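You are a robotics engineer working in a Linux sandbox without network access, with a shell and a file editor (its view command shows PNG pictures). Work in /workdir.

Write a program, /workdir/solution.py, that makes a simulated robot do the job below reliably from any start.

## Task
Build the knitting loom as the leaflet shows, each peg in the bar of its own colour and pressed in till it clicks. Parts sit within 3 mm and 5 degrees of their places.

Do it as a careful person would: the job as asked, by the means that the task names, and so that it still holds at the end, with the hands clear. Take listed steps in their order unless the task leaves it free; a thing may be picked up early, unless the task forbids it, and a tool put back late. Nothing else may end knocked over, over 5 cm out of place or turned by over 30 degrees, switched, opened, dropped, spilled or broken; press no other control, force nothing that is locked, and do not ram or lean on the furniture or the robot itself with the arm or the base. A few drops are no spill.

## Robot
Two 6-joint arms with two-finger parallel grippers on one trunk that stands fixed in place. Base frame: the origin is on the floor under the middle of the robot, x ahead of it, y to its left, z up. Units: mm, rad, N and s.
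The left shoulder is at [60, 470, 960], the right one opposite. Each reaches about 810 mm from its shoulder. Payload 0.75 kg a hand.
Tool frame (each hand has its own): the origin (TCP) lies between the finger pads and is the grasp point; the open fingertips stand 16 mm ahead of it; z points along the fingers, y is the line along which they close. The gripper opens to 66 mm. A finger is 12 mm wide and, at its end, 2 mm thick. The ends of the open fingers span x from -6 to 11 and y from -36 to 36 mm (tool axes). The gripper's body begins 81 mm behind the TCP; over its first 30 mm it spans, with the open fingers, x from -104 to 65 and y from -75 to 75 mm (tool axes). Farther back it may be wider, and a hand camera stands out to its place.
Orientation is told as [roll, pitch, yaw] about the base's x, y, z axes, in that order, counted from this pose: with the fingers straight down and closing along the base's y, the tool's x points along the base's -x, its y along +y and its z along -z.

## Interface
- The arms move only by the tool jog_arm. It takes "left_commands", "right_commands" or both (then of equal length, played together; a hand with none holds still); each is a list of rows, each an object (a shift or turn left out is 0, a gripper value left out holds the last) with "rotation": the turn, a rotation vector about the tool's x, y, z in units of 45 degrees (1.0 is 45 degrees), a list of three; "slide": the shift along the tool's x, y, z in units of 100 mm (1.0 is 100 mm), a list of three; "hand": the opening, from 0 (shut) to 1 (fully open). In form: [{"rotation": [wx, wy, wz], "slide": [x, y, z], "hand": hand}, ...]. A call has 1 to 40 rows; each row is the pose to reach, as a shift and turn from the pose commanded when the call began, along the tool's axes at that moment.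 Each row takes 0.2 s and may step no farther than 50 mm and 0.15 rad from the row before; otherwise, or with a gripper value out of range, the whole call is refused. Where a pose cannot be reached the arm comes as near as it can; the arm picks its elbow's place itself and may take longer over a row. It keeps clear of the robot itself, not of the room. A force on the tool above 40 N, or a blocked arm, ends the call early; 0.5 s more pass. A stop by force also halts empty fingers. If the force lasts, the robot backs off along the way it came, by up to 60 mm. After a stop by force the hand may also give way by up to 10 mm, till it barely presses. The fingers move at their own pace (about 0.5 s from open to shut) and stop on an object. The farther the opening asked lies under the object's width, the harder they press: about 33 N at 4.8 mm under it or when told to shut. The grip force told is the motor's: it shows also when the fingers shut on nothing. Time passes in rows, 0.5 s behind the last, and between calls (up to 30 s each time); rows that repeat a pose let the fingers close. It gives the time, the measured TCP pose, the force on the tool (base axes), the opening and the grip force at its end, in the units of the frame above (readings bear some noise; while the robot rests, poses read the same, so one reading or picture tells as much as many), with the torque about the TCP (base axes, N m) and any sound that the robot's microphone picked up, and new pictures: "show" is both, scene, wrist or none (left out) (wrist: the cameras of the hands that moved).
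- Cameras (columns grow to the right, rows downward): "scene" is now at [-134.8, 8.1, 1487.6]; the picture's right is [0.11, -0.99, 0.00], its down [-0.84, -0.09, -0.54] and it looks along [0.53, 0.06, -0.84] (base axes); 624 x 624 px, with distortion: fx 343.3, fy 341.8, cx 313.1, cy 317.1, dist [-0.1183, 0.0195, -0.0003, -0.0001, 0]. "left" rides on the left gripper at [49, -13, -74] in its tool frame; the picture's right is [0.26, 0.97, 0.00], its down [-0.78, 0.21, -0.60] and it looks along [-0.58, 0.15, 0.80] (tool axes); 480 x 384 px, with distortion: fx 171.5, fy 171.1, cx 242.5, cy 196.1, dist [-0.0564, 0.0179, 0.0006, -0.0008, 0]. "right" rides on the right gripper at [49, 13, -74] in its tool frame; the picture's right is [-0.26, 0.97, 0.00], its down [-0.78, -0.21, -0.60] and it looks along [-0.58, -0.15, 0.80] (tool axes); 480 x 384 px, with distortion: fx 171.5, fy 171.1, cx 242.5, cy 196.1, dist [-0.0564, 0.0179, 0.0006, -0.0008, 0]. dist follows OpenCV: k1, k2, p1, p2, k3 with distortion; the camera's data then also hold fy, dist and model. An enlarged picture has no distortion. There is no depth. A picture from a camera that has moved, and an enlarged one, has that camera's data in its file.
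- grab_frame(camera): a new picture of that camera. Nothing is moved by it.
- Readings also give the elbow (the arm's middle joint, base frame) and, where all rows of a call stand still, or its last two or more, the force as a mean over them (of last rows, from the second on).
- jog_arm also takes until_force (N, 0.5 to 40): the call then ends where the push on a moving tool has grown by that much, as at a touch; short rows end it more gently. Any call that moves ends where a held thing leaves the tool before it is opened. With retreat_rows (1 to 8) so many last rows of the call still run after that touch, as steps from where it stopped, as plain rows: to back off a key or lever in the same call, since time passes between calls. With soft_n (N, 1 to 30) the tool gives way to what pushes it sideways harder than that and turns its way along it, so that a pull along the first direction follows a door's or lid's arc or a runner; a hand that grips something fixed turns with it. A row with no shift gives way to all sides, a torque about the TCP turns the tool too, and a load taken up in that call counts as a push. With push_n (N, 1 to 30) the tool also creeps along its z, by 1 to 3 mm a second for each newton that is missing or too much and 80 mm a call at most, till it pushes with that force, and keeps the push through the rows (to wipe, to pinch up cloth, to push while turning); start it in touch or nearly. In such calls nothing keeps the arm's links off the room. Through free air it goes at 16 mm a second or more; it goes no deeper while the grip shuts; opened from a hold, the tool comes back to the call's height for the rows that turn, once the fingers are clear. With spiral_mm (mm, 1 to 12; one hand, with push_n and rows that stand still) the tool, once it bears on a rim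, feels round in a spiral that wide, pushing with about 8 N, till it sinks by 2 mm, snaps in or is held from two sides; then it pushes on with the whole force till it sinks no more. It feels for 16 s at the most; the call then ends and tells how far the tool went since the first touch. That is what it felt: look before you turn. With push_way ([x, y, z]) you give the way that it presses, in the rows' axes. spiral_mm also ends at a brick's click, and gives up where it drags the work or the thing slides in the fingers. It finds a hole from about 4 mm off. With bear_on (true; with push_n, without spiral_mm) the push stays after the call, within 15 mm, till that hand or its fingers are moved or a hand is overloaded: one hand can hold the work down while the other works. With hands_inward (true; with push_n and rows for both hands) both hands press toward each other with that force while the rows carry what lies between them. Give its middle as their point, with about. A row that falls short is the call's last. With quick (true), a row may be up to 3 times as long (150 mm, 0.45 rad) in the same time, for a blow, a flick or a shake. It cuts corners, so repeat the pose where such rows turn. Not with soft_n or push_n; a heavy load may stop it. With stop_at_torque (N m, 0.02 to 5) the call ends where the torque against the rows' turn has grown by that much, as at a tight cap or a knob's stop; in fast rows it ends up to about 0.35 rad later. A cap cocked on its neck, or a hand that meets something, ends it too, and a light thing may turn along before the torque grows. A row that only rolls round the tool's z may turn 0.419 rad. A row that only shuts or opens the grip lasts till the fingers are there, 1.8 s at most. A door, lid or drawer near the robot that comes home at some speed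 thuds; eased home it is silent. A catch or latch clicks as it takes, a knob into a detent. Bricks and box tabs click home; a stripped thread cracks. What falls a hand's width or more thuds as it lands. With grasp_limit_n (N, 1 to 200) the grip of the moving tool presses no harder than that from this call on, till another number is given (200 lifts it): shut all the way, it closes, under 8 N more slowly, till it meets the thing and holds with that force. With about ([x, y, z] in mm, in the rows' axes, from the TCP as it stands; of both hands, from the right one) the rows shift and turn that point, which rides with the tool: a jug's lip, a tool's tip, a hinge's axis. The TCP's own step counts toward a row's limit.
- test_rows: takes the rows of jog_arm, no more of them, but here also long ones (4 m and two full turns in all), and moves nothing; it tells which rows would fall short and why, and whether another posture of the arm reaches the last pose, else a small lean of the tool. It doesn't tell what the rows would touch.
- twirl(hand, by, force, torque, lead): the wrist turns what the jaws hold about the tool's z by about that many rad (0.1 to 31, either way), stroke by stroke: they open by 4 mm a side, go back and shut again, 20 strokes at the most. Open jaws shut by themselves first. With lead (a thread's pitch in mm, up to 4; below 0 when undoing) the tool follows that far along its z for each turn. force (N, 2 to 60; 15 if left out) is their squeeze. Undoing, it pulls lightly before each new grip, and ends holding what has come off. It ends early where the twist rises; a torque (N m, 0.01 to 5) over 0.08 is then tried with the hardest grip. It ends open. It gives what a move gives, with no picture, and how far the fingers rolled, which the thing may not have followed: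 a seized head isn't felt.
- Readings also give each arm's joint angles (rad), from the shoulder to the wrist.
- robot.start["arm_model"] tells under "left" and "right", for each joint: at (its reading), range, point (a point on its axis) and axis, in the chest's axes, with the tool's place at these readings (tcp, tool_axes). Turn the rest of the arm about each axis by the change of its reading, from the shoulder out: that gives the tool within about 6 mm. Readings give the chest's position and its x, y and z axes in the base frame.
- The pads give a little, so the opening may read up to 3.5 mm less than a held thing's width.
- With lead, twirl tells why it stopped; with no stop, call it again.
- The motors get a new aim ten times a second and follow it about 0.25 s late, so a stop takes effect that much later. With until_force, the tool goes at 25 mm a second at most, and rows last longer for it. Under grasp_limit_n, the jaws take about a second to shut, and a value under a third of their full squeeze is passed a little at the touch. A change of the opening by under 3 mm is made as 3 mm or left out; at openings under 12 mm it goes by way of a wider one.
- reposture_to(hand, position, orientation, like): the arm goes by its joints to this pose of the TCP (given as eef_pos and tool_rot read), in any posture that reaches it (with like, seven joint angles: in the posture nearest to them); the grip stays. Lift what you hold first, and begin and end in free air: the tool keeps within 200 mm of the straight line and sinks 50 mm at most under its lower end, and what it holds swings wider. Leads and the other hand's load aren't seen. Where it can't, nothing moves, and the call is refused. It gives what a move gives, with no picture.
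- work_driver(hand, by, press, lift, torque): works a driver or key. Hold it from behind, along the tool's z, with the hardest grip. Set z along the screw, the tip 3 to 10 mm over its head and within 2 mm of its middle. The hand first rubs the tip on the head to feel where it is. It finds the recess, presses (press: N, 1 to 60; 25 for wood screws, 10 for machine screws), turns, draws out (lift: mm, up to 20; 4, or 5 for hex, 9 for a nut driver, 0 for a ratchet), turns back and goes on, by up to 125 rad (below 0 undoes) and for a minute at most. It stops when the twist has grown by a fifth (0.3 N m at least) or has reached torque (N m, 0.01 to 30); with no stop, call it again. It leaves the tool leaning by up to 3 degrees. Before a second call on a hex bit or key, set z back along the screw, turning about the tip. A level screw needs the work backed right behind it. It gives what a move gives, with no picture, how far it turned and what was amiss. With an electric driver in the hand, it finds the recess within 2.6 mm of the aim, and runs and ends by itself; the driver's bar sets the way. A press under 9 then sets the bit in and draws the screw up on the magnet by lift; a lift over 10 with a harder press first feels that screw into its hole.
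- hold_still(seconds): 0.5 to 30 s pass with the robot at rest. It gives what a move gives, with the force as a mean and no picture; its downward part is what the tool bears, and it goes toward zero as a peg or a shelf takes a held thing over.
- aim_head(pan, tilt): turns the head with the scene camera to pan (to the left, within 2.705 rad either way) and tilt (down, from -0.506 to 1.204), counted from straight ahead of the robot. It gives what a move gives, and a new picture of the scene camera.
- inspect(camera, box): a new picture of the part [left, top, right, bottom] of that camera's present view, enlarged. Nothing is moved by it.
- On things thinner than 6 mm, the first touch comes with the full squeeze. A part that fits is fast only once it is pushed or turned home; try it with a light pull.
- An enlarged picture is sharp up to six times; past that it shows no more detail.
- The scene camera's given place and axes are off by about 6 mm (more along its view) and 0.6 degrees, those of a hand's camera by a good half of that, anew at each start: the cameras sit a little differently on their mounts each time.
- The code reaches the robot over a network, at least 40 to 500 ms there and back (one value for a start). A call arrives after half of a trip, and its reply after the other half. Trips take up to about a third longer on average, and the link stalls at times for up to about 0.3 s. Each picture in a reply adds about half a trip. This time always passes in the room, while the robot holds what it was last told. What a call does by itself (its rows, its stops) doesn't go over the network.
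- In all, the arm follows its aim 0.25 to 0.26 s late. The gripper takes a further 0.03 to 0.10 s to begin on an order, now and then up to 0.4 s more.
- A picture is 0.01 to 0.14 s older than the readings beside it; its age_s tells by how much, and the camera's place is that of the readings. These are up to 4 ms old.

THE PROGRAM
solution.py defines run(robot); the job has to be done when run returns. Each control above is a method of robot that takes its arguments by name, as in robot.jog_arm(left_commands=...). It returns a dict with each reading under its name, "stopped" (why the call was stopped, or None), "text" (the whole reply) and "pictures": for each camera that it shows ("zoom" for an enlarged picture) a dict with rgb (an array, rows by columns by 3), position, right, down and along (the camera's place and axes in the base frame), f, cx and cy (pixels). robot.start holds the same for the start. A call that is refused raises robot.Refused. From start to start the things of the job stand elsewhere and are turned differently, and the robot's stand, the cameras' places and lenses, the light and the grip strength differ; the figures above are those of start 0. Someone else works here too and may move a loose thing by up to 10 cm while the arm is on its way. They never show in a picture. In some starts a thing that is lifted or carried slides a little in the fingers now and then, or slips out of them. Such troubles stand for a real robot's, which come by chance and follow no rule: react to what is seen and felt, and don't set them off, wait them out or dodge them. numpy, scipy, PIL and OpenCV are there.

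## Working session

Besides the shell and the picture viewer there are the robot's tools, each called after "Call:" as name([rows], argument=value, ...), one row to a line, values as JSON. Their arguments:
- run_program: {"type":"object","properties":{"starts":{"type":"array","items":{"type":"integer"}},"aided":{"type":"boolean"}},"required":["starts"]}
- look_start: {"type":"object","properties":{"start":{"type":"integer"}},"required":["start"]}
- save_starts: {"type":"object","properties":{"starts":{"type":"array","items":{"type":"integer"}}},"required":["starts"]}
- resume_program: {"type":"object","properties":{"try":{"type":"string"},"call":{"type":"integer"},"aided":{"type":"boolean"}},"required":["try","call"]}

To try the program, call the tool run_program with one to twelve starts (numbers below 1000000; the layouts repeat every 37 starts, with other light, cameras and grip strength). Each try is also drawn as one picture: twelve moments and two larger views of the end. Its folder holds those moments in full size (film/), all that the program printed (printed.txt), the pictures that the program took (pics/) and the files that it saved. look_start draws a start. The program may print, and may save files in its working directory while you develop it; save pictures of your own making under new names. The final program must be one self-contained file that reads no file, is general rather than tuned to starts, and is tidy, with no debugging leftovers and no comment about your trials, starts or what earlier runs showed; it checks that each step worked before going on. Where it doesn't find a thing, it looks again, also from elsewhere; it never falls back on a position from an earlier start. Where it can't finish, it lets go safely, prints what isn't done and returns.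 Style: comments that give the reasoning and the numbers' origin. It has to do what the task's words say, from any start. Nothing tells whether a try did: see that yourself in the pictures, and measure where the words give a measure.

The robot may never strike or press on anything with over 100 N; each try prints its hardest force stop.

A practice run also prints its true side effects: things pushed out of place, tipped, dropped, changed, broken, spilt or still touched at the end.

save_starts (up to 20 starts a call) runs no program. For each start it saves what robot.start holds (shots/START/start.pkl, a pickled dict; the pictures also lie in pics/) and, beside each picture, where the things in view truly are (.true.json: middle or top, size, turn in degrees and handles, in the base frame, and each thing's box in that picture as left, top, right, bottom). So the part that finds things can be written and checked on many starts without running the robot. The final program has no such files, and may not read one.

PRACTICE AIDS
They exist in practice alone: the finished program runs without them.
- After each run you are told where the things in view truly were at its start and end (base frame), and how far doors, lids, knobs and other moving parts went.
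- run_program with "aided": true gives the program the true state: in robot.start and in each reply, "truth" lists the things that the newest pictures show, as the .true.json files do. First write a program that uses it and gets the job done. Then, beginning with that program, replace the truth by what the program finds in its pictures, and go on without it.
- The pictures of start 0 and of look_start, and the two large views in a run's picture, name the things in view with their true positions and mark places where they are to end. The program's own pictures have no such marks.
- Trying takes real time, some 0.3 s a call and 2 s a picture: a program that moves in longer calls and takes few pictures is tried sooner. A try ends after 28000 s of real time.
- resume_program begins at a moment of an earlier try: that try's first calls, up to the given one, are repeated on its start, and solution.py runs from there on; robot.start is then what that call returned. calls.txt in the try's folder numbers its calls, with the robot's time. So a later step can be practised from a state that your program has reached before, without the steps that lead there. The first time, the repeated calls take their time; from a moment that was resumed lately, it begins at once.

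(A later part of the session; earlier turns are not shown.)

View /workdir/m.png

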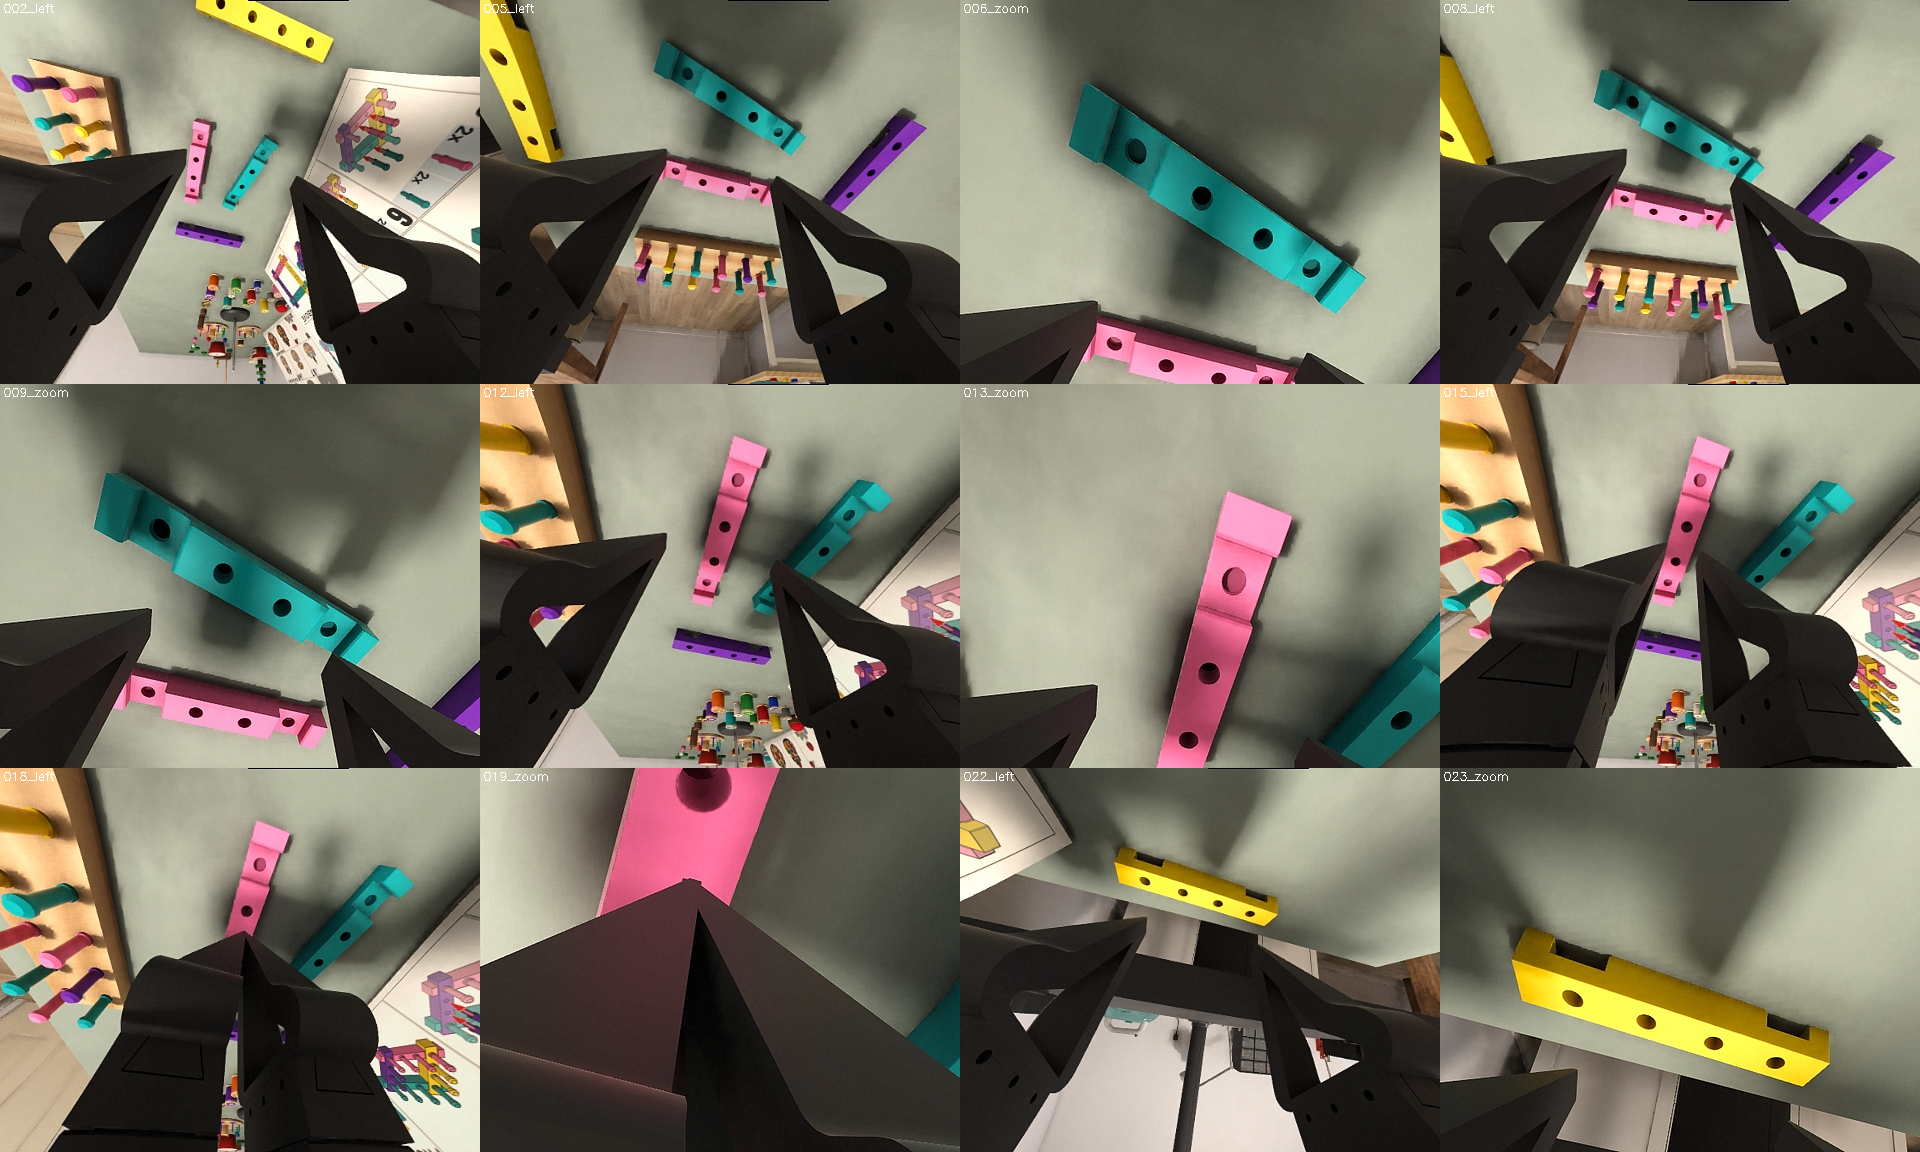

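View /workdir/m2.png

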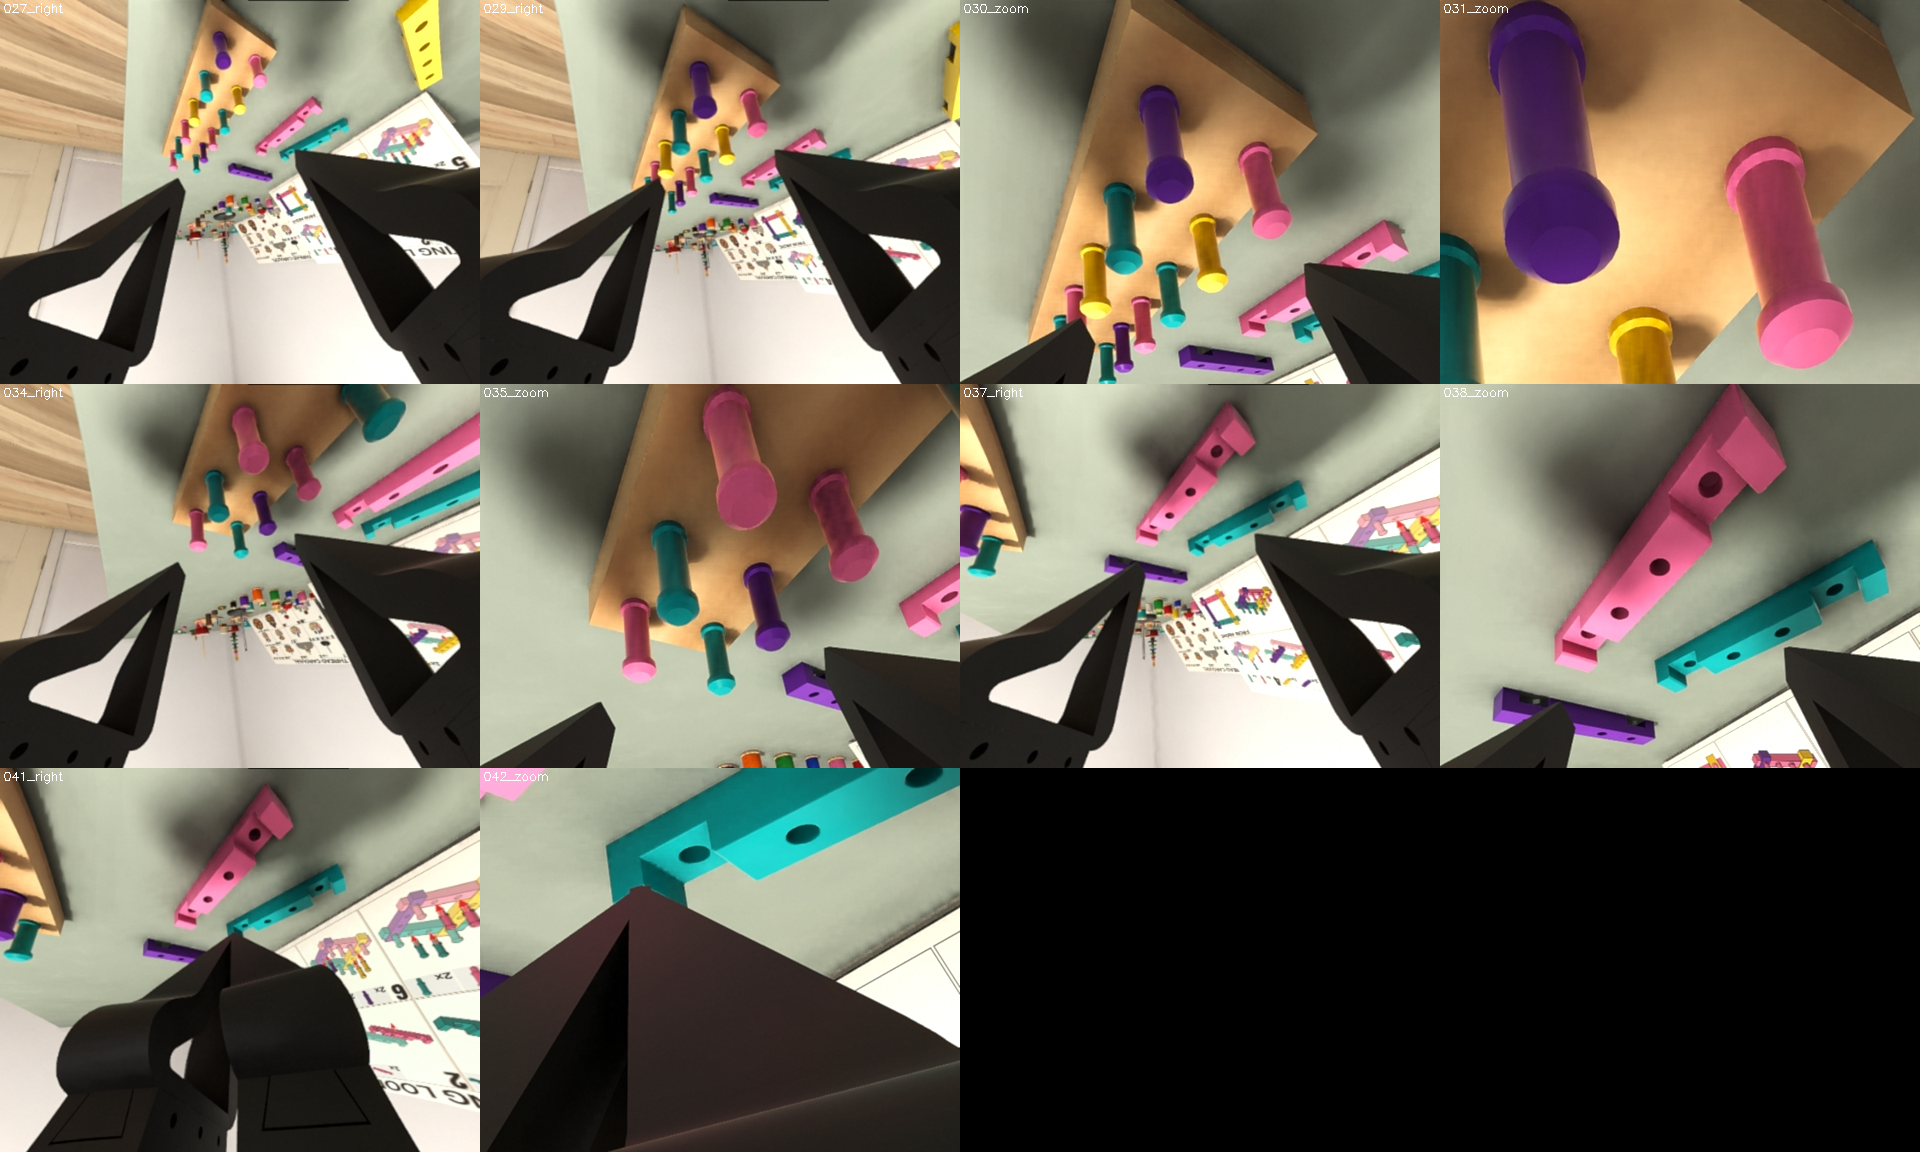

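```bash
cd /workdir; python3 - <<'E'
import cv2,numpy as np,pickle
d='runs/007_start0/pics/'
a=cv2.imread(d+'012_left.png')[40:160,200:320]; b=cv2.imread(d+'013_zoom.png')[150:270,210:330]; c=cv2.imread(d+'023_zoom.png')[150:270,60:180]
m=np.hstack([cv2.resize(x,None,fx=4,fy=4,interpolation=cv2.INTER_NEAREST) for x in (a,b,c)])
cv2.imwrite('m.png',m)
im=cv2.imread(d+'009_zoom.png')[:,:,::-1]
print(im[170,220:240].T); print(im[175:200,215].T)
im=cv2.imread(d+'012_left.png')[:,:,::-1]
print(im[150,225:262].T)
L=pickle.load(open('runs/007_start0/log.pkl','rb'))
for t,r in L[1:5]:
    for c,p in r['pictures'].items(): print(t,c,{k:v for k,v in p.items() if k!='rgb'})
print(L[3][1]['text']); print(L[3][1].keys())
E
```

```text
[[ 28  28  27  27  26  26  24  25  23  24  23  19  20  21  18  17  14  14
   19  21]
 [129 129 127 127 124 122 121 122 118 118 116 112 113 113 111 111 107 107
  106 101]
 [124 124 123 122 120 118 117 117 113 112 111 108 108 108 107 106 103 102
  100  95]]
[[ 35  37  36  33  34  37  45  37   1   0   0   0   0   0   3   2   4   0
    0   0   1  36  40  35  33]
 [139 141 141 139 141 141 142 121  68  29  25  32  35  36  39  38  40  39
   35  32  69 117 130 129 125]
 [133 136 136 134 135 136 139 118  66  28  23  32  34  36  38  38  41  39
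   35  29  66 112 124 123 120]]
[[ 41  42  52 103 151 155 158 157 159 159 160 158 161 160 162 165 167 170
  174 177 181 184 185 186 189 188 187 189 191 189 185 154  61  50  54  58
   64]
 [ 38  34  27  48  69  61  60  60  59  61  63  59  62  61  62  62  65  65
   67  69  72  73  72  71  73  73  71  74  76  75  83  82  26  40  52  55
   62]
 [ 33  30  28  59  91  87  88  87  87  88  89  86  89  89  91  92  94  96
   98 101 103 106 106 105 108 108 106 109 111 110 113  99  31  36  45  48
   54]]
L left {'position': array([349.5, 108.6, 976.9]), 'right': array([-0.2521,  0.9677,  0.0034]), 'down': array([0.7783, 0.2007, 0.5949]), 'along': array([ 0.5751,  0.1525, -0.8038]), 'f': 171.5, 'cx': 242.5, 'cy': 196.1, 'fy': 171.1, 'dist': array([-0.0564,  0.0179,  0.0006, -0.0008,  0.    ]), 'model': 'radial', 'age_s': 0.031}
L left {'position': array([456.1, 168.4, 906.4]), 'right': array([ 0.9665,  0.2565, -0.0037]), 'down': array([ 0.2071, -0.7717,  0.6012]), 'along': array([ 0.1514, -0.5818, -0.7991]), 'f': 171.5, 'cx': 242.5, 'cy': 196.1, 'fy': 171.1, 'dist': array([-0.0564,  0.0179,  0.0006, -0.0008,  0.    ]), 'model': 'radial', 'age_s': 0.047}
Lz zoom {'position': array([456.2, 168.4, 906.4]), 'right': array([ 0.9665,  0.2565, -0.0035]), 'down': array([ 0.2071, -0.7717,  0.6013]), 'along': array([ 0.1515, -0.5819, -0.799 ]), 'f': 326.1, 'cx': 244.0, 'cy': 391.7, 'age_s': 0.038}
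L left {'position': array([459. , 186.5, 879. ]), 'right': array([0.9667, 0.256 , 0.0011]), 'down': array([ 0.2031, -0.7694,  0.6056]), 'along': array([ 0.1558, -0.5853, -0.7958]), 'f': 171.5, 'cx': 242.5, 'cy': 196.1, 'fy': 171.1, 'dist': array([-0.0564,  0.0179,  0.0006, -0.0008,  0.    ]), 'model': 'radial', 'age_s': 0.022}
clock: 6.0
left_eef_pos: [468.1, 119.2, 833.1]
left_tool_rot: [-0.004, -0.005, -1.567]
left_contact_force: [-7.4, 5.3, 1.2]
left_ft_torque: [0.11, 0.15, 0.02]
left_width: 66.0
left_grip_force: 0.1
left_joint angles: [0.709, 0.785, 0.0, 1.115, 0.005, 1.241, -0.862]
left_elbow: [253.1, 305.2, 1130.0]
right_eef_pos: [323.7, -143.9, 1042.1]
right_tool_rot: [-0.008, 0.007, 0.002]
right_contact_force: [1.5, 1.8, 1.1]
right_ft_torque: [-0.06, 0.07, 0.01]
right_width: 66.0
right_grip_force: 0.0
right_joint angles: [0.89, 0.213, 0.0, 1.354, 0.0, 1.587, 0.888]
right_elbow: [135.9, -375.8, 1241.0]
left joints allow a turn about the tool's z of: [2.094, -3.84]
chest position: [-0.1, 0.1, 960.0]
chest axes: [[1.0, 0.0, 0.0], [0.0, 1.0, 0.0], [0.0, 0.0, 1.0]]
head pan, tilt: [0.11, 1.004]
dict_keys(['stopped', 'text', 'clock', 'left_eef_pos', 'left_tool_rot', 'left_contact_force', 'left_ft_torque', 'left_width', 'left_grip_force', 'left_joint angles', 'left_elbow', 'right_eef_pos', 'right_tool_rot', 'right_contact_force', 'right_ft_torque', 'right_width', 'right_grip_force', 'right_joint angles', 'right_elbow', "left joints allow a turn about the tool's z of", 'chest position', 'chest axes', 'head pan, tilt', 'truth', 'pictures', 'cmd'])
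```

View /workdir/m.png

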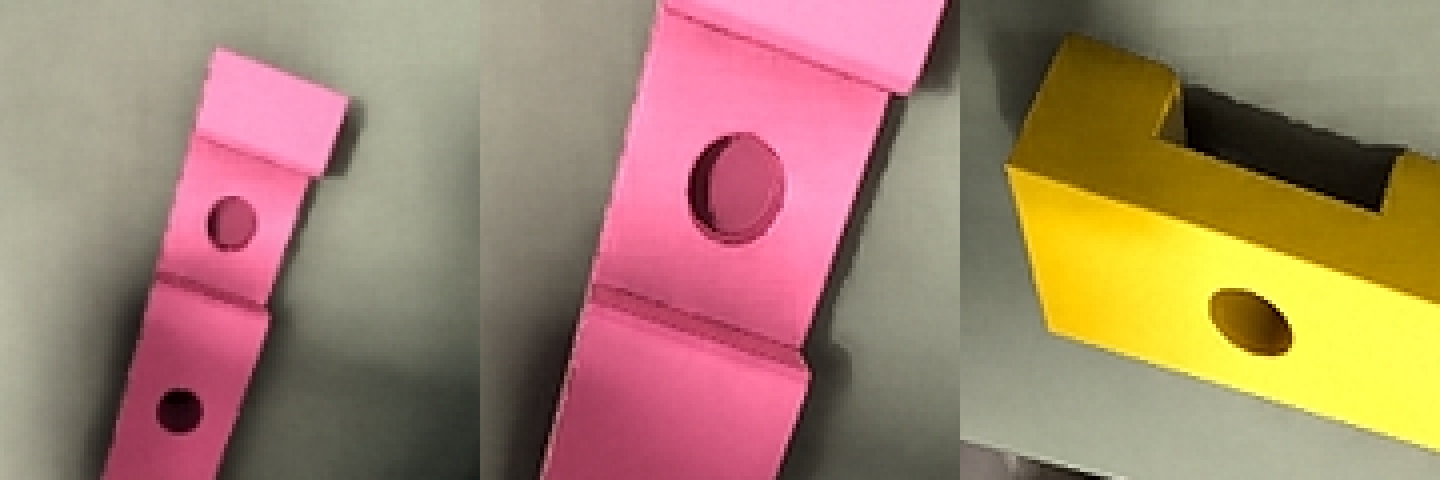

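```bash
cd /workdir; cat > vis0.py <<'E'
import numpy as np, cv2
from scipy.spatial.transform import Rotation as Rot
from scipy.ndimage import map_coordinates
from scipy.optimize import least_squares
def pose(R=None,p=(0,0,0)):
    T=np.eye(4); T[:3,:3]=np.eye(3) if R is None else R; T[:3,3]=p; return T
def rv(w): return Rot.from_rotvec(w).as_matrix()
def flat(x,y,yaw,z=740.): return pose(rv([0,0,yaw]),(x,y,z))
def inv(T): return pose(T[:3,:3].T,-T[:3,:3].T@T[:3,3])
def app(T,P): return P@T[:3,:3].T+T[:3,3]
TEAL,PINK,YELLOW,PURPLE,WOOD,DARK=1,2,3,4,5,6
def classify(rgb):
    hsv=cv2.cvtColor(cv2.GaussianBlur(rgb,(0,0),0.6).astype(np.float32)/255,cv2.COLOR_RGB2HSV)
    h,s,v=hsv[...,0],hsv[...,1],hsv[...,2]; c=s*v
    L=np.zeros(h.shape,np.uint8)
    L[(v<0.3)&(c<0.13)]=DARK
    L[(h>15)&(h<39)&(s>0.3)&(c>0.13)]=WOOD
    L[(h>155)&(h<205)&(s>0.4)&(c>0.1)]=TEAL
    L[(h>305)&(h<358)&(s>0.25)&(c>0.17)]=PINK
    L[(h>39)&(h<66)&(s>0.5)&(c>0.2)]=YELLOW
    L[(h>245)&(h<298)&(s>0.4)&(c>0.1)]=PURPLE
    return L
class View:
    def __init__(s,pic):
        s.rgb=pic['rgb']; s.img=s.rgb.astype(np.float32)
        s.f=np.array([pic['f'],pic.get('fy',pic['f'])]); s.c=np.array([pic['cx'],pic['cy']])
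        s.dist=np.array(pic.get('dist',np.zeros(5)),float)
        u,_,vt=np.linalg.svd(np.array([pic['right'],pic['down'],pic['along']]).T)
        s.T=pose(u@vt,pic['position']); s.lab=classify(s.rgb)
    def proj(s,P):
        z=np.maximum(P[:,2],1.); x=P[:,0]/z; y=P[:,1]/z; r2=np.minimum(x*x+y*y,4.)
        k1,k2,p1,p2,_=s.dist; k=1+k1*r2+k2*r2*r2
        return np.c_[x*k+2*p1*x*y+p2*(r2+2*x*x),y*k+p1*(r2+2*y*y)+2*p2*x*y]*s.f+s.c
def box_hit(lo,hi,e,P):
    d=P-e; d=np.where(abs(d)<1e-9,1e-9,d); a=(lo-e)/d; b=(hi-e)/d
    return np.maximum(np.minimum(a,b).max(1),0)<np.minimum(np.maximum(a,b).min(1),1)
class Prism:
    def __init__(s,colour,prof,w,holes,hr,boxes,step=1.5):
        s.colour=colour; s.boxes=[(np.array([a,-w,c])+.15,np.array([b,w,d])-.15) for a,b,c,d in boxes]
        prof=np.array(prof,float); n=len(prof)
        if np.sum(prof[:,0]*np.roll(prof[:,1],-1)-prof[:,1]*np.roll(prof[:,0],-1))<0: prof=prof[::-1]
        E=[]
        N=[]
        for i in range(n):
            d=prof[(i+1)%n]-prof[i]; d/=np.linalg.norm(d); N.append(np.array([d[1],0,-d[0]]))
        def edge(a,b,n1,n2):
            a=np.array(a);b=np.array(b); l=np.linalg.norm(b-a); k=int(max(1,round(l/step))) if l>4 else 1
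            for j in range(k): E.append(np.r_[a+(b-a)*(j+.5)/k,(b-a)/l,n1,n2])
        for i in range(n):
            a,b=prof[i],prof[(i+1)%n]
            for y in(-w,w): edge((a[0],y,a[1]),(b[0],y,b[1]),N[i],[0,np.sign(y),0])
            if np.cross(N[i-1],N[i])[1]<0: edge((a[0],-w,a[1]),(a[0],w,a[1]),N[i-1],N[i])
        s.E=np.array(E)
        a=np.arange(20)*np.pi/10; s.ring=np.c_[np.cos(a),np.sin(a),0*a]; s.holes=np.array(holes,float).reshape(-1,3); s.hr=hr
    def hit(s,e,P): return np.any([box_hit(lo,hi,e,P) for lo,hi in s.boxes],0)
    def edges(s,e):
        P,t,n1,n2=s.E[:,:3],s.E[:,3:6],s.E[:,6:9],s.E[:,9:]
        k=(((e-P)*n1).sum(1)>0)!=(((e-P)*n2).sum(1)>0)
        P,t,o=P[k],t[k],(n1+n2)[k]
        H=(s.holes[:,None]+s.hr*s.ring).reshape(-1,3); r=np.tile(s.ring,(len(s.holes),1))
        return np.r_[P,H],np.r_[t,np.cross([0,0,1],r)],np.r_[o,-r],np.r_[np.zeros(len(P),bool),np.ones(len(H),bool)]
def bar(colour,n=10.5,d=9,c=1.2,pitch=30,hr=3.5,L=66,w=10,H=18):
    q=1.5*pitch; prof=[(-L,0),(L,0),(L,H)]
    for x in(q,-q): prof+=[(x+n+c,H),(x+n,H-c),(x+n,H-d),(x-n,H-d),(x-n,H-c),(x-n-c,H)]
    prof+=[(-L,H)]
    boxes=[(-L,L,0,H-d),(-L,-q-n-c/2,0,H),(-q+n+c/2,q-n-c/2,0,H),(q+n+c/2,L,0,H)]
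    holes=[(x*pitch,0,H) for x in(-1.5,-.5,.5,1.5)]
    if colour in(YELLOW,PURPLE):
        prof=[(x,H-z) for x,z in prof]; boxes=[(a,b,H-f,H-e) for a,b,e,f in boxes]
    else: holes[0]=(-q,0,H-d); holes[3]=(q,0,H-d)
    return Prism(colour,prof,w,holes,hr,boxes)
def rack(): return Prism(WOOD,[(-107,0),(107,0),(107,20),(-107,20)],34,[],3.5,[(-107,107,0,20)],3)
class Peg:
    def __init__(s,colour,prof):
        s.colour=colour; s.prof=np.array(prof,float)
    def hit(s,e,P):
        d=P-e; dz=np.where(abs(d[:,2:])<1e-9,1e-9,d[:,2:])
        z0,z1,r0,r1=s.prof[:-1,0],s.prof[1:,0],s.prof[:-1,1]-.1,s.prof[1:,1]-.1
        k=z1-z0>1e-3; z0,z1,r0,r1=z0[k],z1[k],r0[k],r1[k]
        a=(z0+.02-e[2])/dz; b=(z1-.02-e[2])/dz; lo=np.maximum(np.minimum(a,b),0); hi=np.minimum(np.maximum(a,b),1)
        m=(r1-r0)/(z1-z0); ra=r0+m*(e[2]-z0); rb=m*dz
        A=(d[:,:2]**2).sum(1)[:,None]-rb**2; B=(d[:,:2]@e[:2])[:,None]-ra*rb; C=e[:2]@e[:2]-ra**2
        g=lambda t:A*t*t+2*B*t+C
        tm=np.clip(-B/np.where(abs(A)<1e-9,1e-9,A),lo,hi)
        return ((lo<hi)&(np.minimum(np.minimum(g(lo),g(hi)),g(tm))<0)).any(1)
    def edges(s,e):
        P=[];T=[];O=[]; a=np.arange(36)*np.pi/18; u=np.c_[np.cos(a),np.sin(a),0*a]; Z=np.array([0,0,1.])
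        pr=np.r_[[[s.prof[0,0],0]],s.prof,[[s.prof[-1,0],0]]]; d=np.diff(pr,axis=0); d/=np.linalg.norm(d,axis=1)[:,None]
        for i,(z,r) in enumerate(s.prof):
            n1=u*d[i,0]-Z*d[i,1]; n2=u*d[i+1,0]-Z*d[i+1,1]; p=u*r+Z*z
            k=(((e-p)*n1).sum(1)>0)!=(((e-p)*n2).sum(1)>0)
            P.append(p[k]);T.append(np.cross(Z,u)[k]);O.append((n1+n2)[k])
        rho=np.hypot(e[0],e[1]); phi=np.arctan2(e[1],e[0])
        for (z0,r0),(z1,r1) in zip(s.prof[:-1],s.prof[1:]):
            if z1-z0<.3: continue
            cs=(r0+(r1-r0)/(z1-z0)*(e[2]-z0))/rho
            if abs(cs)>=1: continue
            for sg in(-1,1):
                b=phi+sg*np.arccos(cs); w=np.array([np.cos(b),np.sin(b),0]); k=int(np.ceil((z1-z0)/.8)); t=(np.arange(k)+.5)[:,None]/k
                P.append(w*(r0+(r1-r0)*t)+Z*(z0+(z1-z0)*t)); tt=w*(r1-r0)+Z*(z1-z0)
                T.append(np.tile(tt/np.linalg.norm(tt),(k,1))); O.append(np.tile(w,(k,1)))
        P=np.vstack(P); return P,np.vstack(T),np.vstack(O),np.zeros(len(P),bool)
def measure(v,bodies,Ts,reach,use=None):
    """Ts: body->camera. returns list per body of (P local, uv found, normal, ishole)"""
    out=[]; Ti=[inv(T) for T in Ts]; H,W=v.lab.shape
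    for i,(b,T) in enumerate(zip(bodies,Ts)):
        if use is not None and not use[i]: out.append(None); continue
        P,t,o,hole=b.edges(Ti[i][:3,3]); Pc=app(T,P); uv=v.proj(Pc)
        k=(Pc[:,2]>20)&(uv[:,0]>3)&(uv[:,0]<W-4)&(uv[:,1]>3)&(uv[:,1]<H-4)
        P,t,o,hole,Pc,uv=P[k],t[k],o[k],hole[k],Pc[k],uv[k]
        side=np.cross(Pc,t@T[:3,:3].T); side/=np.linalg.norm(side,axis=1)[:,None]; side*=np.sign((side*(o@T[:3,:3].T)).sum(1))[:,None]
        px=Pc[:,2:]/v.f[0]; far=(Pc+side*px*1.5)*3
        k=np.ones(len(P),bool)
        for c,U in zip(bodies,Ti):
            k&=~c.hit(U[:3,3],app(U,Pc))
            if c.colour==b.colour: k&=hole|~c.hit(U[:3,3],app(U,far))
        if reach>4: k&=~hole
        P,t,hole,Pc,uv,side=P[k],t[k],hole[k],Pc[k],uv[k],side[k]
        if len(P)==0: out.append(None); continue
        tt=v.proj(app(T,P+.1*t))-uv; n=np.c_[tt[:,1],-tt[:,0]]; n/=np.linalg.norm(n,axis=1)[:,None]+1e-12
        n*=np.sign((n*(v.proj(Pc+.1*side)-uv)).sum(1))[:,None]
        s=np.arange(-reach-3,reach+3.01,.5); X=uv[:,None]+s[None,:,None]*n[:,None]
        Xf=X.astype(np.float32); C=cv2.remap(v.img,Xf[...,0],Xf[...,1],cv2.INTER_CUBIC,borderMode=cv2.BORDER_REPLICATE)
        L=cv2.remap(v.lab,Xf[...,0],Xf[...,1],cv2.INTER_NEAREST,borderMode=cv2.BORDER_REPLICATE)
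        D=C[:,7:-5]-C[:,5:-7]; lum=D.mean(2)
        G=np.where(hole[:,None],np.maximum(-lum,0)*1.7,np.sqrt(((D-lum[...,None])**2).sum(2)+.3*lum**2))
        ins=L[:,2:-10]==b.colour; outs=(L[:,10:-2]!=b.colour)&((L[:,10:-2]!=DARK)|(L[:,12:]!=DARK))
        ok=ins&(outs|hole[:,None]); ss=s[6:-6]
        pk=np.zeros_like(ok); pk[:,1:-1]=(G[:,1:-1]>=G[:,:-2])&(G[:,1:-1]>G[:,2:])
        S=np.where(ok&pk&(G>10),G/(1+(ss/reach*1.5)**2),0); j=np.clip(S.argmax(1),1,len(ss)-2); r=np.arange(len(j)); k=S[r,j]>0
        a,m,c=G[r,j-1],G[r,j],G[r,j+1]; off=ss[j]+.25*(a-c)/np.minimum(a-2*m+c,-1e-6)
        out.append((P[k],(uv+off[:,None]*n)[k],n[k],hole[k],len(k),t[k]))
    return out
def fit(v,bodies,model,x0,sig,reaches=(20,12,8,4,3,2,2),use=None):
    x=np.array(x0,float); x0=x.copy(); sig=np.array(sig,float)
    for reach in reaches:
        M=measure(v,bodies,model(x),reach,use)
        def res(x): return np.concatenate([((v.proj(app(T,m[0]))-m[1])*m[2]).sum(1) for T,m in zip(model(x),M) if m is not None]+[np.zeros(0)])
        for it in range(3):
            r=res(x); J=np.array([(res(x+e*sig*1e-3)-r)*1e3 for e in np.eye(len(x))]).T
            sc=max(.25,reach/6)*(2,1.4,1)[it]; w=1/(1+(r/sc)**2)/(sc*3)**2
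            Hs=J.T@(J*w[:,None])+np.eye(len(x)); x=x-sig*np.linalg.solve(Hs,J.T@(w*r)+(x-x0)/sig)
    return x,res(x),M,np.sqrt(np.diag(np.linalg.inv(Hs)))*sig
def draw(v,Ts,M,sc=2):
    im=cv2.resize(v.rgb[:,:,::-1],None,fx=sc,fy=sc,interpolation=cv2.INTER_CUBIC).copy()
    for T,m in zip(Ts,M):
        if m is None: continue
        uv=v.proj(app(T,m[0])); r=((uv-m[1])*m[2]).sum(1)
        for p,e in zip(uv,r): cv2.circle(im,tuple(np.round((p+.5)*sc-.5).astype(int)),1,(255,0,0) if abs(e)<.6 else (0,0,255),-1)
    return im
E
cat > t1.py <<'E'
from vis0 import *
import pickle,time
np.set_printoptions(suppress=True,precision=2,linewidth=170)
L=pickle.load(open('runs/007_start0/log.pkl','rb'))
cols=[TEAL,PINK,YELLOW,PURPLE]; W0=[(474,150,-15),(476,72,-2),(304,123,87),(624,114,85),(496,-66,2)]
PP=[(14,6),(16,6),(17,5),(41,5),(42.5,6.5),(45,6.5),(47.5,4)]
pc=[PINK,YELLOW,TEAL,PINK,PURPLE,TEAL, PURPLE,TEAL,YELLOW,PINK,TEAL,PINK]
bodies=[bar(c) for c in cols]+[rack()]+[Peg(c,PP) for c in pc]
Ws=[flat(x,y,np.radians(a)) for x,y,a in W0]
Ws+=[Ws[4]@pose(None,(36*(i%6-2.5),19 if i<6 else -19,6)) for i in range(12)]
ims=[];out=[]
for tag,r in L[1:]:
    (cam,p),=r['pictures'].items(); v=View(p); side='left' if tag[0]=='L' else 'right'
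    if cam!='zoom': x0=np.zeros(6)
    else: x0=x
    tcp=np.array(r[side+'_eef_pos'])
    def camT(x): return pose(None,tcp+x[:3])@pose(rv(x[3:]))@pose(None,-tcp)@v.T
    def model(x):
        U=inv(camT(x)); return [U@W for W in Ws]
    t=time.time()
    x,res,M,sd=fit(v,bodies,model,x0,[10]*3+[.06]*3,(20,16,12,8,4,3,2,2) if cam!='zoom' else (8,4,3,2,2))
    print(tag,tcp,'dp',x[:3],'dr',np.degrees(x[3:]),'n',len(res),'med',np.median(abs(res)).round(2),'q',r[side+'_joint angles'],round(time.time()-t,1))
    ims.append(draw(v,model(x),M,1)); out.append((tag,p,r,camT(x)))
pickle.dump(out,open('t1.pkl','wb'))
cv2.imwrite('m.png',np.vstack([np.hstack([ims[i] for i in row]) for row in([0,3,5],[10,13,14])]))
E
python3 t1.py
```

```text
L [396.7 121.4 903.7] dp [-2.21  1.39  2.13] dr [-0.06 -0.29 -0.02] n 1518 med 0.2 q [0.803, 0.513, 0.0, 1.358, 0.0, 1.276, 0.798] 0.7
L [468.1 119.2 833.1] dp [1.11 1.28 2.04] dr [ 0.17 -0.14  0.08] n 1908 med 0.23 q [0.709, 0.785, 0.0, 1.115, 0.005, 1.241, -0.862] 0.7
Lz [468.1 119.2 833.1] dp [0.71 1.19 2.37] dr [ 0.4   0.04 -0.07] n 287 med 0.27 q [0.709, 0.785, 0.0, 1.115, 0.005, 1.241, -0.862] 0.2
L [471.6 136.9 806.6] dp [0.54 1.35 1.91] dr [ 0.17 -0.22  0.08] n 1804 med 0.25 q [0.679, 0.785, 0.0, 1.21, 0.005, 1.138, -0.895] 0.6
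Lz [471.6 136.9 806.6] dp [0.65 1.51 2.62] dr [ 0.38  0.14 -0.18] n 396 med 0.37 q [0.679, 0.785, 0.0, 1.21, 0.005, 1.138, -0.895] 0.2
L [470.9  72.8 803.1] dp [-2.27  0.01  2.16] dr [ 0.26 -0.24  0.12] n 804 med 0.27 q [0.768, 0.97, 0.0, 0.862, 0.002, 1.307, 0.763] 0.5
Lz [470.9  72.8 803.1] dp [-2.62 -0.6   0.88] dr [ 0.68 -0.51 -0.18] n 145 med 0.28 q [0.768, 0.97, 0.0, 0.862, 0.002, 1.307, 0.763] 0.2
L [471.2  71.8 802.9] dp [-2.3  -0.01  2.2 ] dr [ 0.26 -0.28  0.2 ] n 845 med 0.28 q [0.768, 0.974, 0.0, 0.855, 0.005, 1.307, 0.766] 0.6
L [471.1  71.7 803. ] dp [-2.56  0.27  2.1 ] dr [ 0.17 -0.27  0.23] n 839 med 0.28 q [0.768, 0.977, 0.0, 0.848, 0.005, 1.316, 0.766] 0.5
Lz [471.1  71.7 803. ] dp [-2.87 -0.33  2.64] dr [ 0.07  0.31 -0.04] n 33 med 0.08 q [0.768, 0.977, 0.0, 0.848, 0.005, 1.316, 0.766] 0.2
L [332.2 118.8 821.8] dp [ 1.91 -1.47  0.82] dr [ 0.61 -0.76 -0.66] n 273 med 0.17 q [0.738, 0.787, 0.0, 1.278, 0.394, 1.534, -2.501] 0.3
Lz [332.2 118.8 821.8] dp [ 1.93 -2.83  0.69] dr [ 1.23 -0.76 -1.32] n 253 med 0.23 q [0.738, 0.787, 0.0, 1.278, 0.394, 1.534, -2.501] 0.2
R [400.4 -98.6 909.4] dp [ 0.1   6.07 -3.56] dr [ 0.03 -0.24  0.43] n 2297 med 0.3 q [0.838, 0.265, 0.0, 1.871, -0.052, 0.396, 0.077] 0.7
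R [416.9 -81.6 833.9] dp [-0.1   6.31 -3.64] dr [-0.05 -0.36  0.6 ] n 1693 med 0.32 q [0.833, 0.48, 0.0, 1.819, -0.065, 0.25, 0.089] 0.7
Rz [416.9 -81.6 833.9] dp [ 0.06  6.03 -3.56] dr [-0.01 -0.18  0.62] n 1435 med 0.34 q [0.833, 0.48, 0.0, 1.819, -0.065, 0.25, 0.089] 0.4
Rz [416.9 -81.6 833.9] dp [ 0.08  5.87 -3.55] dr [-0.13 -0.05  0.76] n 142 med 0.16 q [0.833, 0.48, 0.0, 1.819, -0.065, 0.25, 0.089] 0.2
R [547.2 -80.9 832.5] dp [-0.37  6.6  -3.27] dr [-0.14 -0.3   0.44] n 1200 med 0.32 q [0.646, 0.747, 0.0, 1.316, 0.192, 0.492, -0.297] 0.5
Rz [547.2 -80.9 832.5] dp [-0.2   6.7  -3.48] dr [-0.23 -0.3   0.4 ] n 661 med 0.4 q [0.646, 0.747, 0.0, 1.316, 0.192, 0.492, -0.297] 0.3
R [450.5  57.8 833.4] dp [-0.31  5.21 -3.11] dr [ 0.12 -0.04  0.7 ] n 879 med 0.35 q [0.941, 0.857, 0.0, 1.1, -0.045, 0.586, 0.073] 0.4
Rz [450.5  57.8 833.4] dp [-0.8   5.11 -3.1 ] dr [ 0.08 -0.05  0.32] n 696 med 0.33 q [0.941, 0.857, 0.0, 1.1, -0.045, 0.586, 0.073] 0.2
R [450.4  58.8 833.7] dp [-0.04  5.28 -2.73] dr [0.06 0.15 0.78] n 777 med 0.37 q [0.942, 0.86, 0.0, 1.094, -0.049, 0.59, 0.073] 0.4
Rz [450.4  58.8 833.7] dp [-2.43  5.25 -1.38] dr [-0.51  0.16  0.11] n 132 med 0.25 q [0.942, 0.86, 0.0, 1.094, -0.049, 0.59, 0.073] 0.2
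```

View /workdir/m.png

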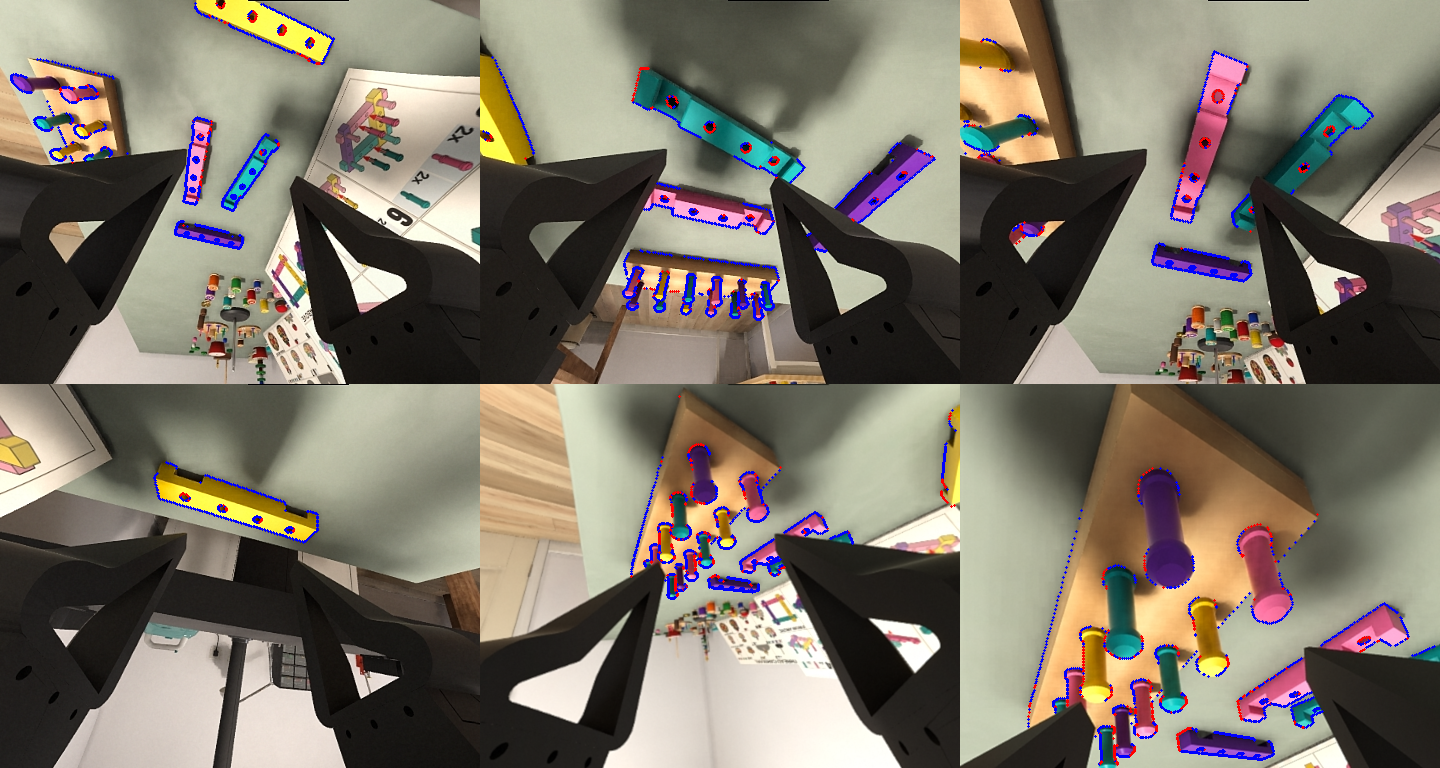

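```bash
cd /workdir; cat > t2.py <<'E'
from vis0 import *
import pickle,time
from scipy.spatial import cKDTree
np.set_printoptions(suppress=True,precision=2,linewidth=170)
D=pickle.load(open('t1.pkl','rb'))
D=[D[i] for i in (0,1,2,3,4,5,6,10,11,12,13,14,15,16,17,18,19)]
V=[View(d[1]) for d in D]; C0=[d[3] for d in D]
cols=[TEAL,PINK,YELLOW,PURPLE]; W0=np.array([(474,150,-15),(476,72,-2),(304,123,87),(624,114,85),(496,-66,2)],float)
pc=[PINK,YELLOW,TEAL,PINK,PURPLE,TEAL, PURPLE,TEAL,YELLOW,PINK,TEAL,PINK]
names='n d c pitch hr L w H | rc zc zc2 rs zh0 zh1 rh zh2 zt rt px py'.replace('| ','').split()
s=np.array([10.5,9,1.2,30,3.8,66,10,18, 6,16,17,5,41,42.5,6.5,45,47.5,4,36,19])
def mk(s):
    rc,zc,zc2,rs,zh0,zh1,rh,zh2,zt,rt=s[8:18]
    PP=[(14,rc),(zc,rc),(zc2,rs),(zh0,rs),(zh1,rh),(zh2,rh),(zt,rt)]
    return [bar(c,*s[:8]) for c in cols]+[rack()]+[Peg(c,PP) for c in pc]
def Ws(w,s):
    W=[flat(x,y,np.radians(a)) for x,y,a in W0+w.reshape(5,3)]
    return W+[W[4]@pose(None,(s[18]*(i%6-2.5),s[19] if i<6 else -s[19],6)) for i in range(12)]
w=np.zeros(15); cx=np.zeros((len(V),6)); pp=np.zeros(4)
def Ts(i,c,w,s):
    U=inv(C0[i]@pose(rv(c[3:]),c[:3])); return [U@W for W in Ws(w,s)]
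for it in range(6):
    B=mk(s); Bd=[mk(s+e*.003) for e in np.eye(len(s))]
    n=15+len(s)+6*len(V); Hs=np.zeros((n,n)); g=np.zeros(n); allr=[]
    for i,v in enumerate(V):
        T0=Ts(i,cx[i],w,s); M=measure(v,B,T0,4 if it<3 else 2)
        def res(T,Ps): return np.concatenate([((v.proj(app(t,P))-m[1])*m[2]).sum(1) for t,P,m in zip(T,Ps,M) if m is not None])
        P0=[None if m is None else m[0] for m in M]; r=res(T0,P0); J=np.zeros((len(r),n))
        for k in range(15): J[:,k]=(res(Ts(i,cx[i],w+np.eye(15)[k]*1e-3,s),P0)-r)*1e3
        for k in range(len(s)):
            Ps=[]
            for b,t,P in zip(Bd[k],T0,P0):
                if P is None or len(P)==0: Ps.append(P); continue
                Q=b.edges(inv(t)[:3,3])[0]; d,j=cKDTree(Q).query(P); Ps.append(np.where(d[:,None]<.02,Q[j],P))
            J[:,15+k]=(res(Ts(i,cx[i],w,s+np.eye(len(s))[k]*.003),Ps)-r)/.003
        for k in range(6): J[:,15+len(s)+6*i+k]=(res(Ts(i,cx[i]+np.eye(6)[k]*1e-4,w,s),P0)-r)*1e4
        ww=1/(1+(r/.4)**2)*(1 if D[i][0][-1]=='z' else .3); Hs+=J.T@(J*ww[:,None]); g+=J.T@(ww*r); allr.append(np.median(abs(r)))
    pr=np.r_[np.ones(15)*20,np.ones(len(s))*2,np.ones(6*len(V))*1e-3]; g[:15]+=20*w
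    d=-np.linalg.solve(Hs+np.diag(pr),g); w+=d[:15]; s=s+d[15:15+len(s)]; cx+=d[15+len(s):].reshape(-1,6)
    print(np.mean(allr).round(3),dict(zip(names,s.round(2).tolist())))
print(w.reshape(5,3)); print(np.array(allr)); 
print(np.c_[cx[:,:3],np.degrees(cx[:,3:])])
E
python3 t2.py
```

```text
0.275 {'n': 10.51, 'd': 9.12, 'c': 1.04, 'pitch': 30.02, 'hr': 3.99, 'L': 65.92, 'w': 9.92, 'H': 17.7, 'rc': 5.94, 'zc': 16.25, 'zc2': 17.18, 'rs': 4.87, 'zh0': 40.41, 'zh1': 42.33, 'rh': 6.44, 'zh2': 44.98, 'zt': 47.41, 'rt': 4.02, 'px': 36.03, 'py': 19.02}
0.182 {'n': 10.51, 'd': 9.13, 'c': 0.99, 'pitch': 30.02, 'hr': 4.07, 'L': 65.89, 'w': 9.9, 'H': 17.63, 'rc': 5.92, 'zc': 16.35, 'zc2': 17.41, 'rs': 4.78, 'zh0': 39.89, 'zh1': 42.26, 'rh': 6.42, 'zh2': 44.95, 'zt': 47.34, 'rt': 4.05, 'px': 36.04, 'py': 19.02}
0.165 {'n': 10.5, 'd': 9.14, 'c': 0.98, 'pitch': 30.02, 'hr': 4.1, 'L': 65.88, 'w': 9.89, 'H': 17.62, 'rc': 5.91, 'zc': 16.4, 'zc2': 17.57, 'rs': 4.72, 'zh0': 39.54, 'zh1': 42.23, 'rh': 6.41, 'zh2': 44.93, 'zt': 47.3, 'rt': 4.06, 'px': 36.05, 'py': 19.01}
0.154 {'n': 10.5, 'd': 9.14, 'c': 0.99, 'pitch': 30.02, 'hr': 4.11, 'L': 65.87, 'w': 9.89, 'H': 17.62, 'rc': 5.91, 'zc': 16.46, 'zc2': 17.73, 'rs': 4.7, 'zh0': 39.33, 'zh1': 42.24, 'rh': 6.4, 'zh2': 44.92, 'zt': 47.3, 'rt': 4.04, 'px': 36.05, 'py': 19.01}
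0.154 {'n': 10.5, 'd': 9.14, 'c': 0.99, 'pitch': 30.02, 'hr': 4.12, 'L': 65.88, 'w': 9.89, 'H': 17.62, 'rc': 5.91, 'zc': 16.49, 'zc2': 17.8, 'rs': 4.69, 'zh0': 39.2, 'zh1': 42.26, 'rh': 6.4, 'zh2': 44.92, 'zt': 47.3, 'rt': 4.03, 'px': 36.05, 'py': 19.01}
0.152 {'n': 10.5, 'd': 9.15, 'c': 0.99, 'pitch': 30.02, 'hr': 4.12, 'L': 65.88, 'w': 9.89, 'H': 17.62, 'rc': 5.91, 'zc': 16.49, 'zc2': 17.87, 'rs': 4.69, 'zh0': 39.14, 'zh1': 42.27, 'rh': 6.39, 'zh2': 44.92, 'zt': 47.3, 'rt': 4.03, 'px': 36.05, 'py': 19.01}
[[ 0.21 -0.09  0.08]
 [-0.06  0.14  0.24]
 [-0.18 -0.07  0.19]
 [ 0.22  0.17  0.05]
 [-0.19 -0.15 -0.44]]
[0.13 0.1  0.1  0.12 0.08 0.1  0.15 0.07 0.09 0.22 0.2  0.15 0.36 0.18 0.19 0.19 0.15]
[[-0.14 -0.78 -0.02 -0.11  0.05 -0.02]
 [-0.31 -0.38 -0.06 -0.04  0.04  0.07]
 [-0.52 -1.3   0.33 -0.33  0.25  0.04]
 [ 0.09 -0.19 -0.11  0.01 -0.06  0.04]
 [-0.89 -1.04  0.67 -0.24  0.36  0.06]
 [ 0.58 -0.34  0.33 -0.07 -0.19 -0.05]
 [ 0.74  1.03 -0.14  0.25 -0.11 -0.43]
 [-1.38 -1.39  0.47 -0.37  0.5   0.02]
 [-4.62 -1.62  0.69 -0.38  1.46  0.45]
 [ 1.04  0.12 -0.35  0.04 -0.18 -0.09]
 [ 0.75  0.19 -0.36  0.09 -0.2   0.12]
 [ 0.99 -0.02 -0.17  0.04 -0.27  0.04]
 [ 1.03 -0.84  0.12 -0.28 -0.3   0.12]
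 [-0.24  0.   -0.22  0.1  -0.09  0.1 ]
 [-0.37  0.02 -0.42  0.09 -0.06  0.16]
 [ 1.18 -0.69  0.16 -0.1  -0.36 -0.09]
 [ 0.28 -0.82  0.85 -0.09 -0.04 -0.13]]
```

```bash
cd /workdir; cat >> t2.py <<'E'
i=11; v=V[i]; T=Ts(i,cx[i],w,s); M=measure(v,B,T,3)
a=draw(v,T,M,2); i=12; v=V[i]; T=Ts(i,cx[i],w,s); M=measure(v,B,T,3)
cv2.imwrite('m.png',np.hstack([a,draw(v,T,M,2)]))
E
python3 t2.py >/dev/null
```

```text
(no output)
```

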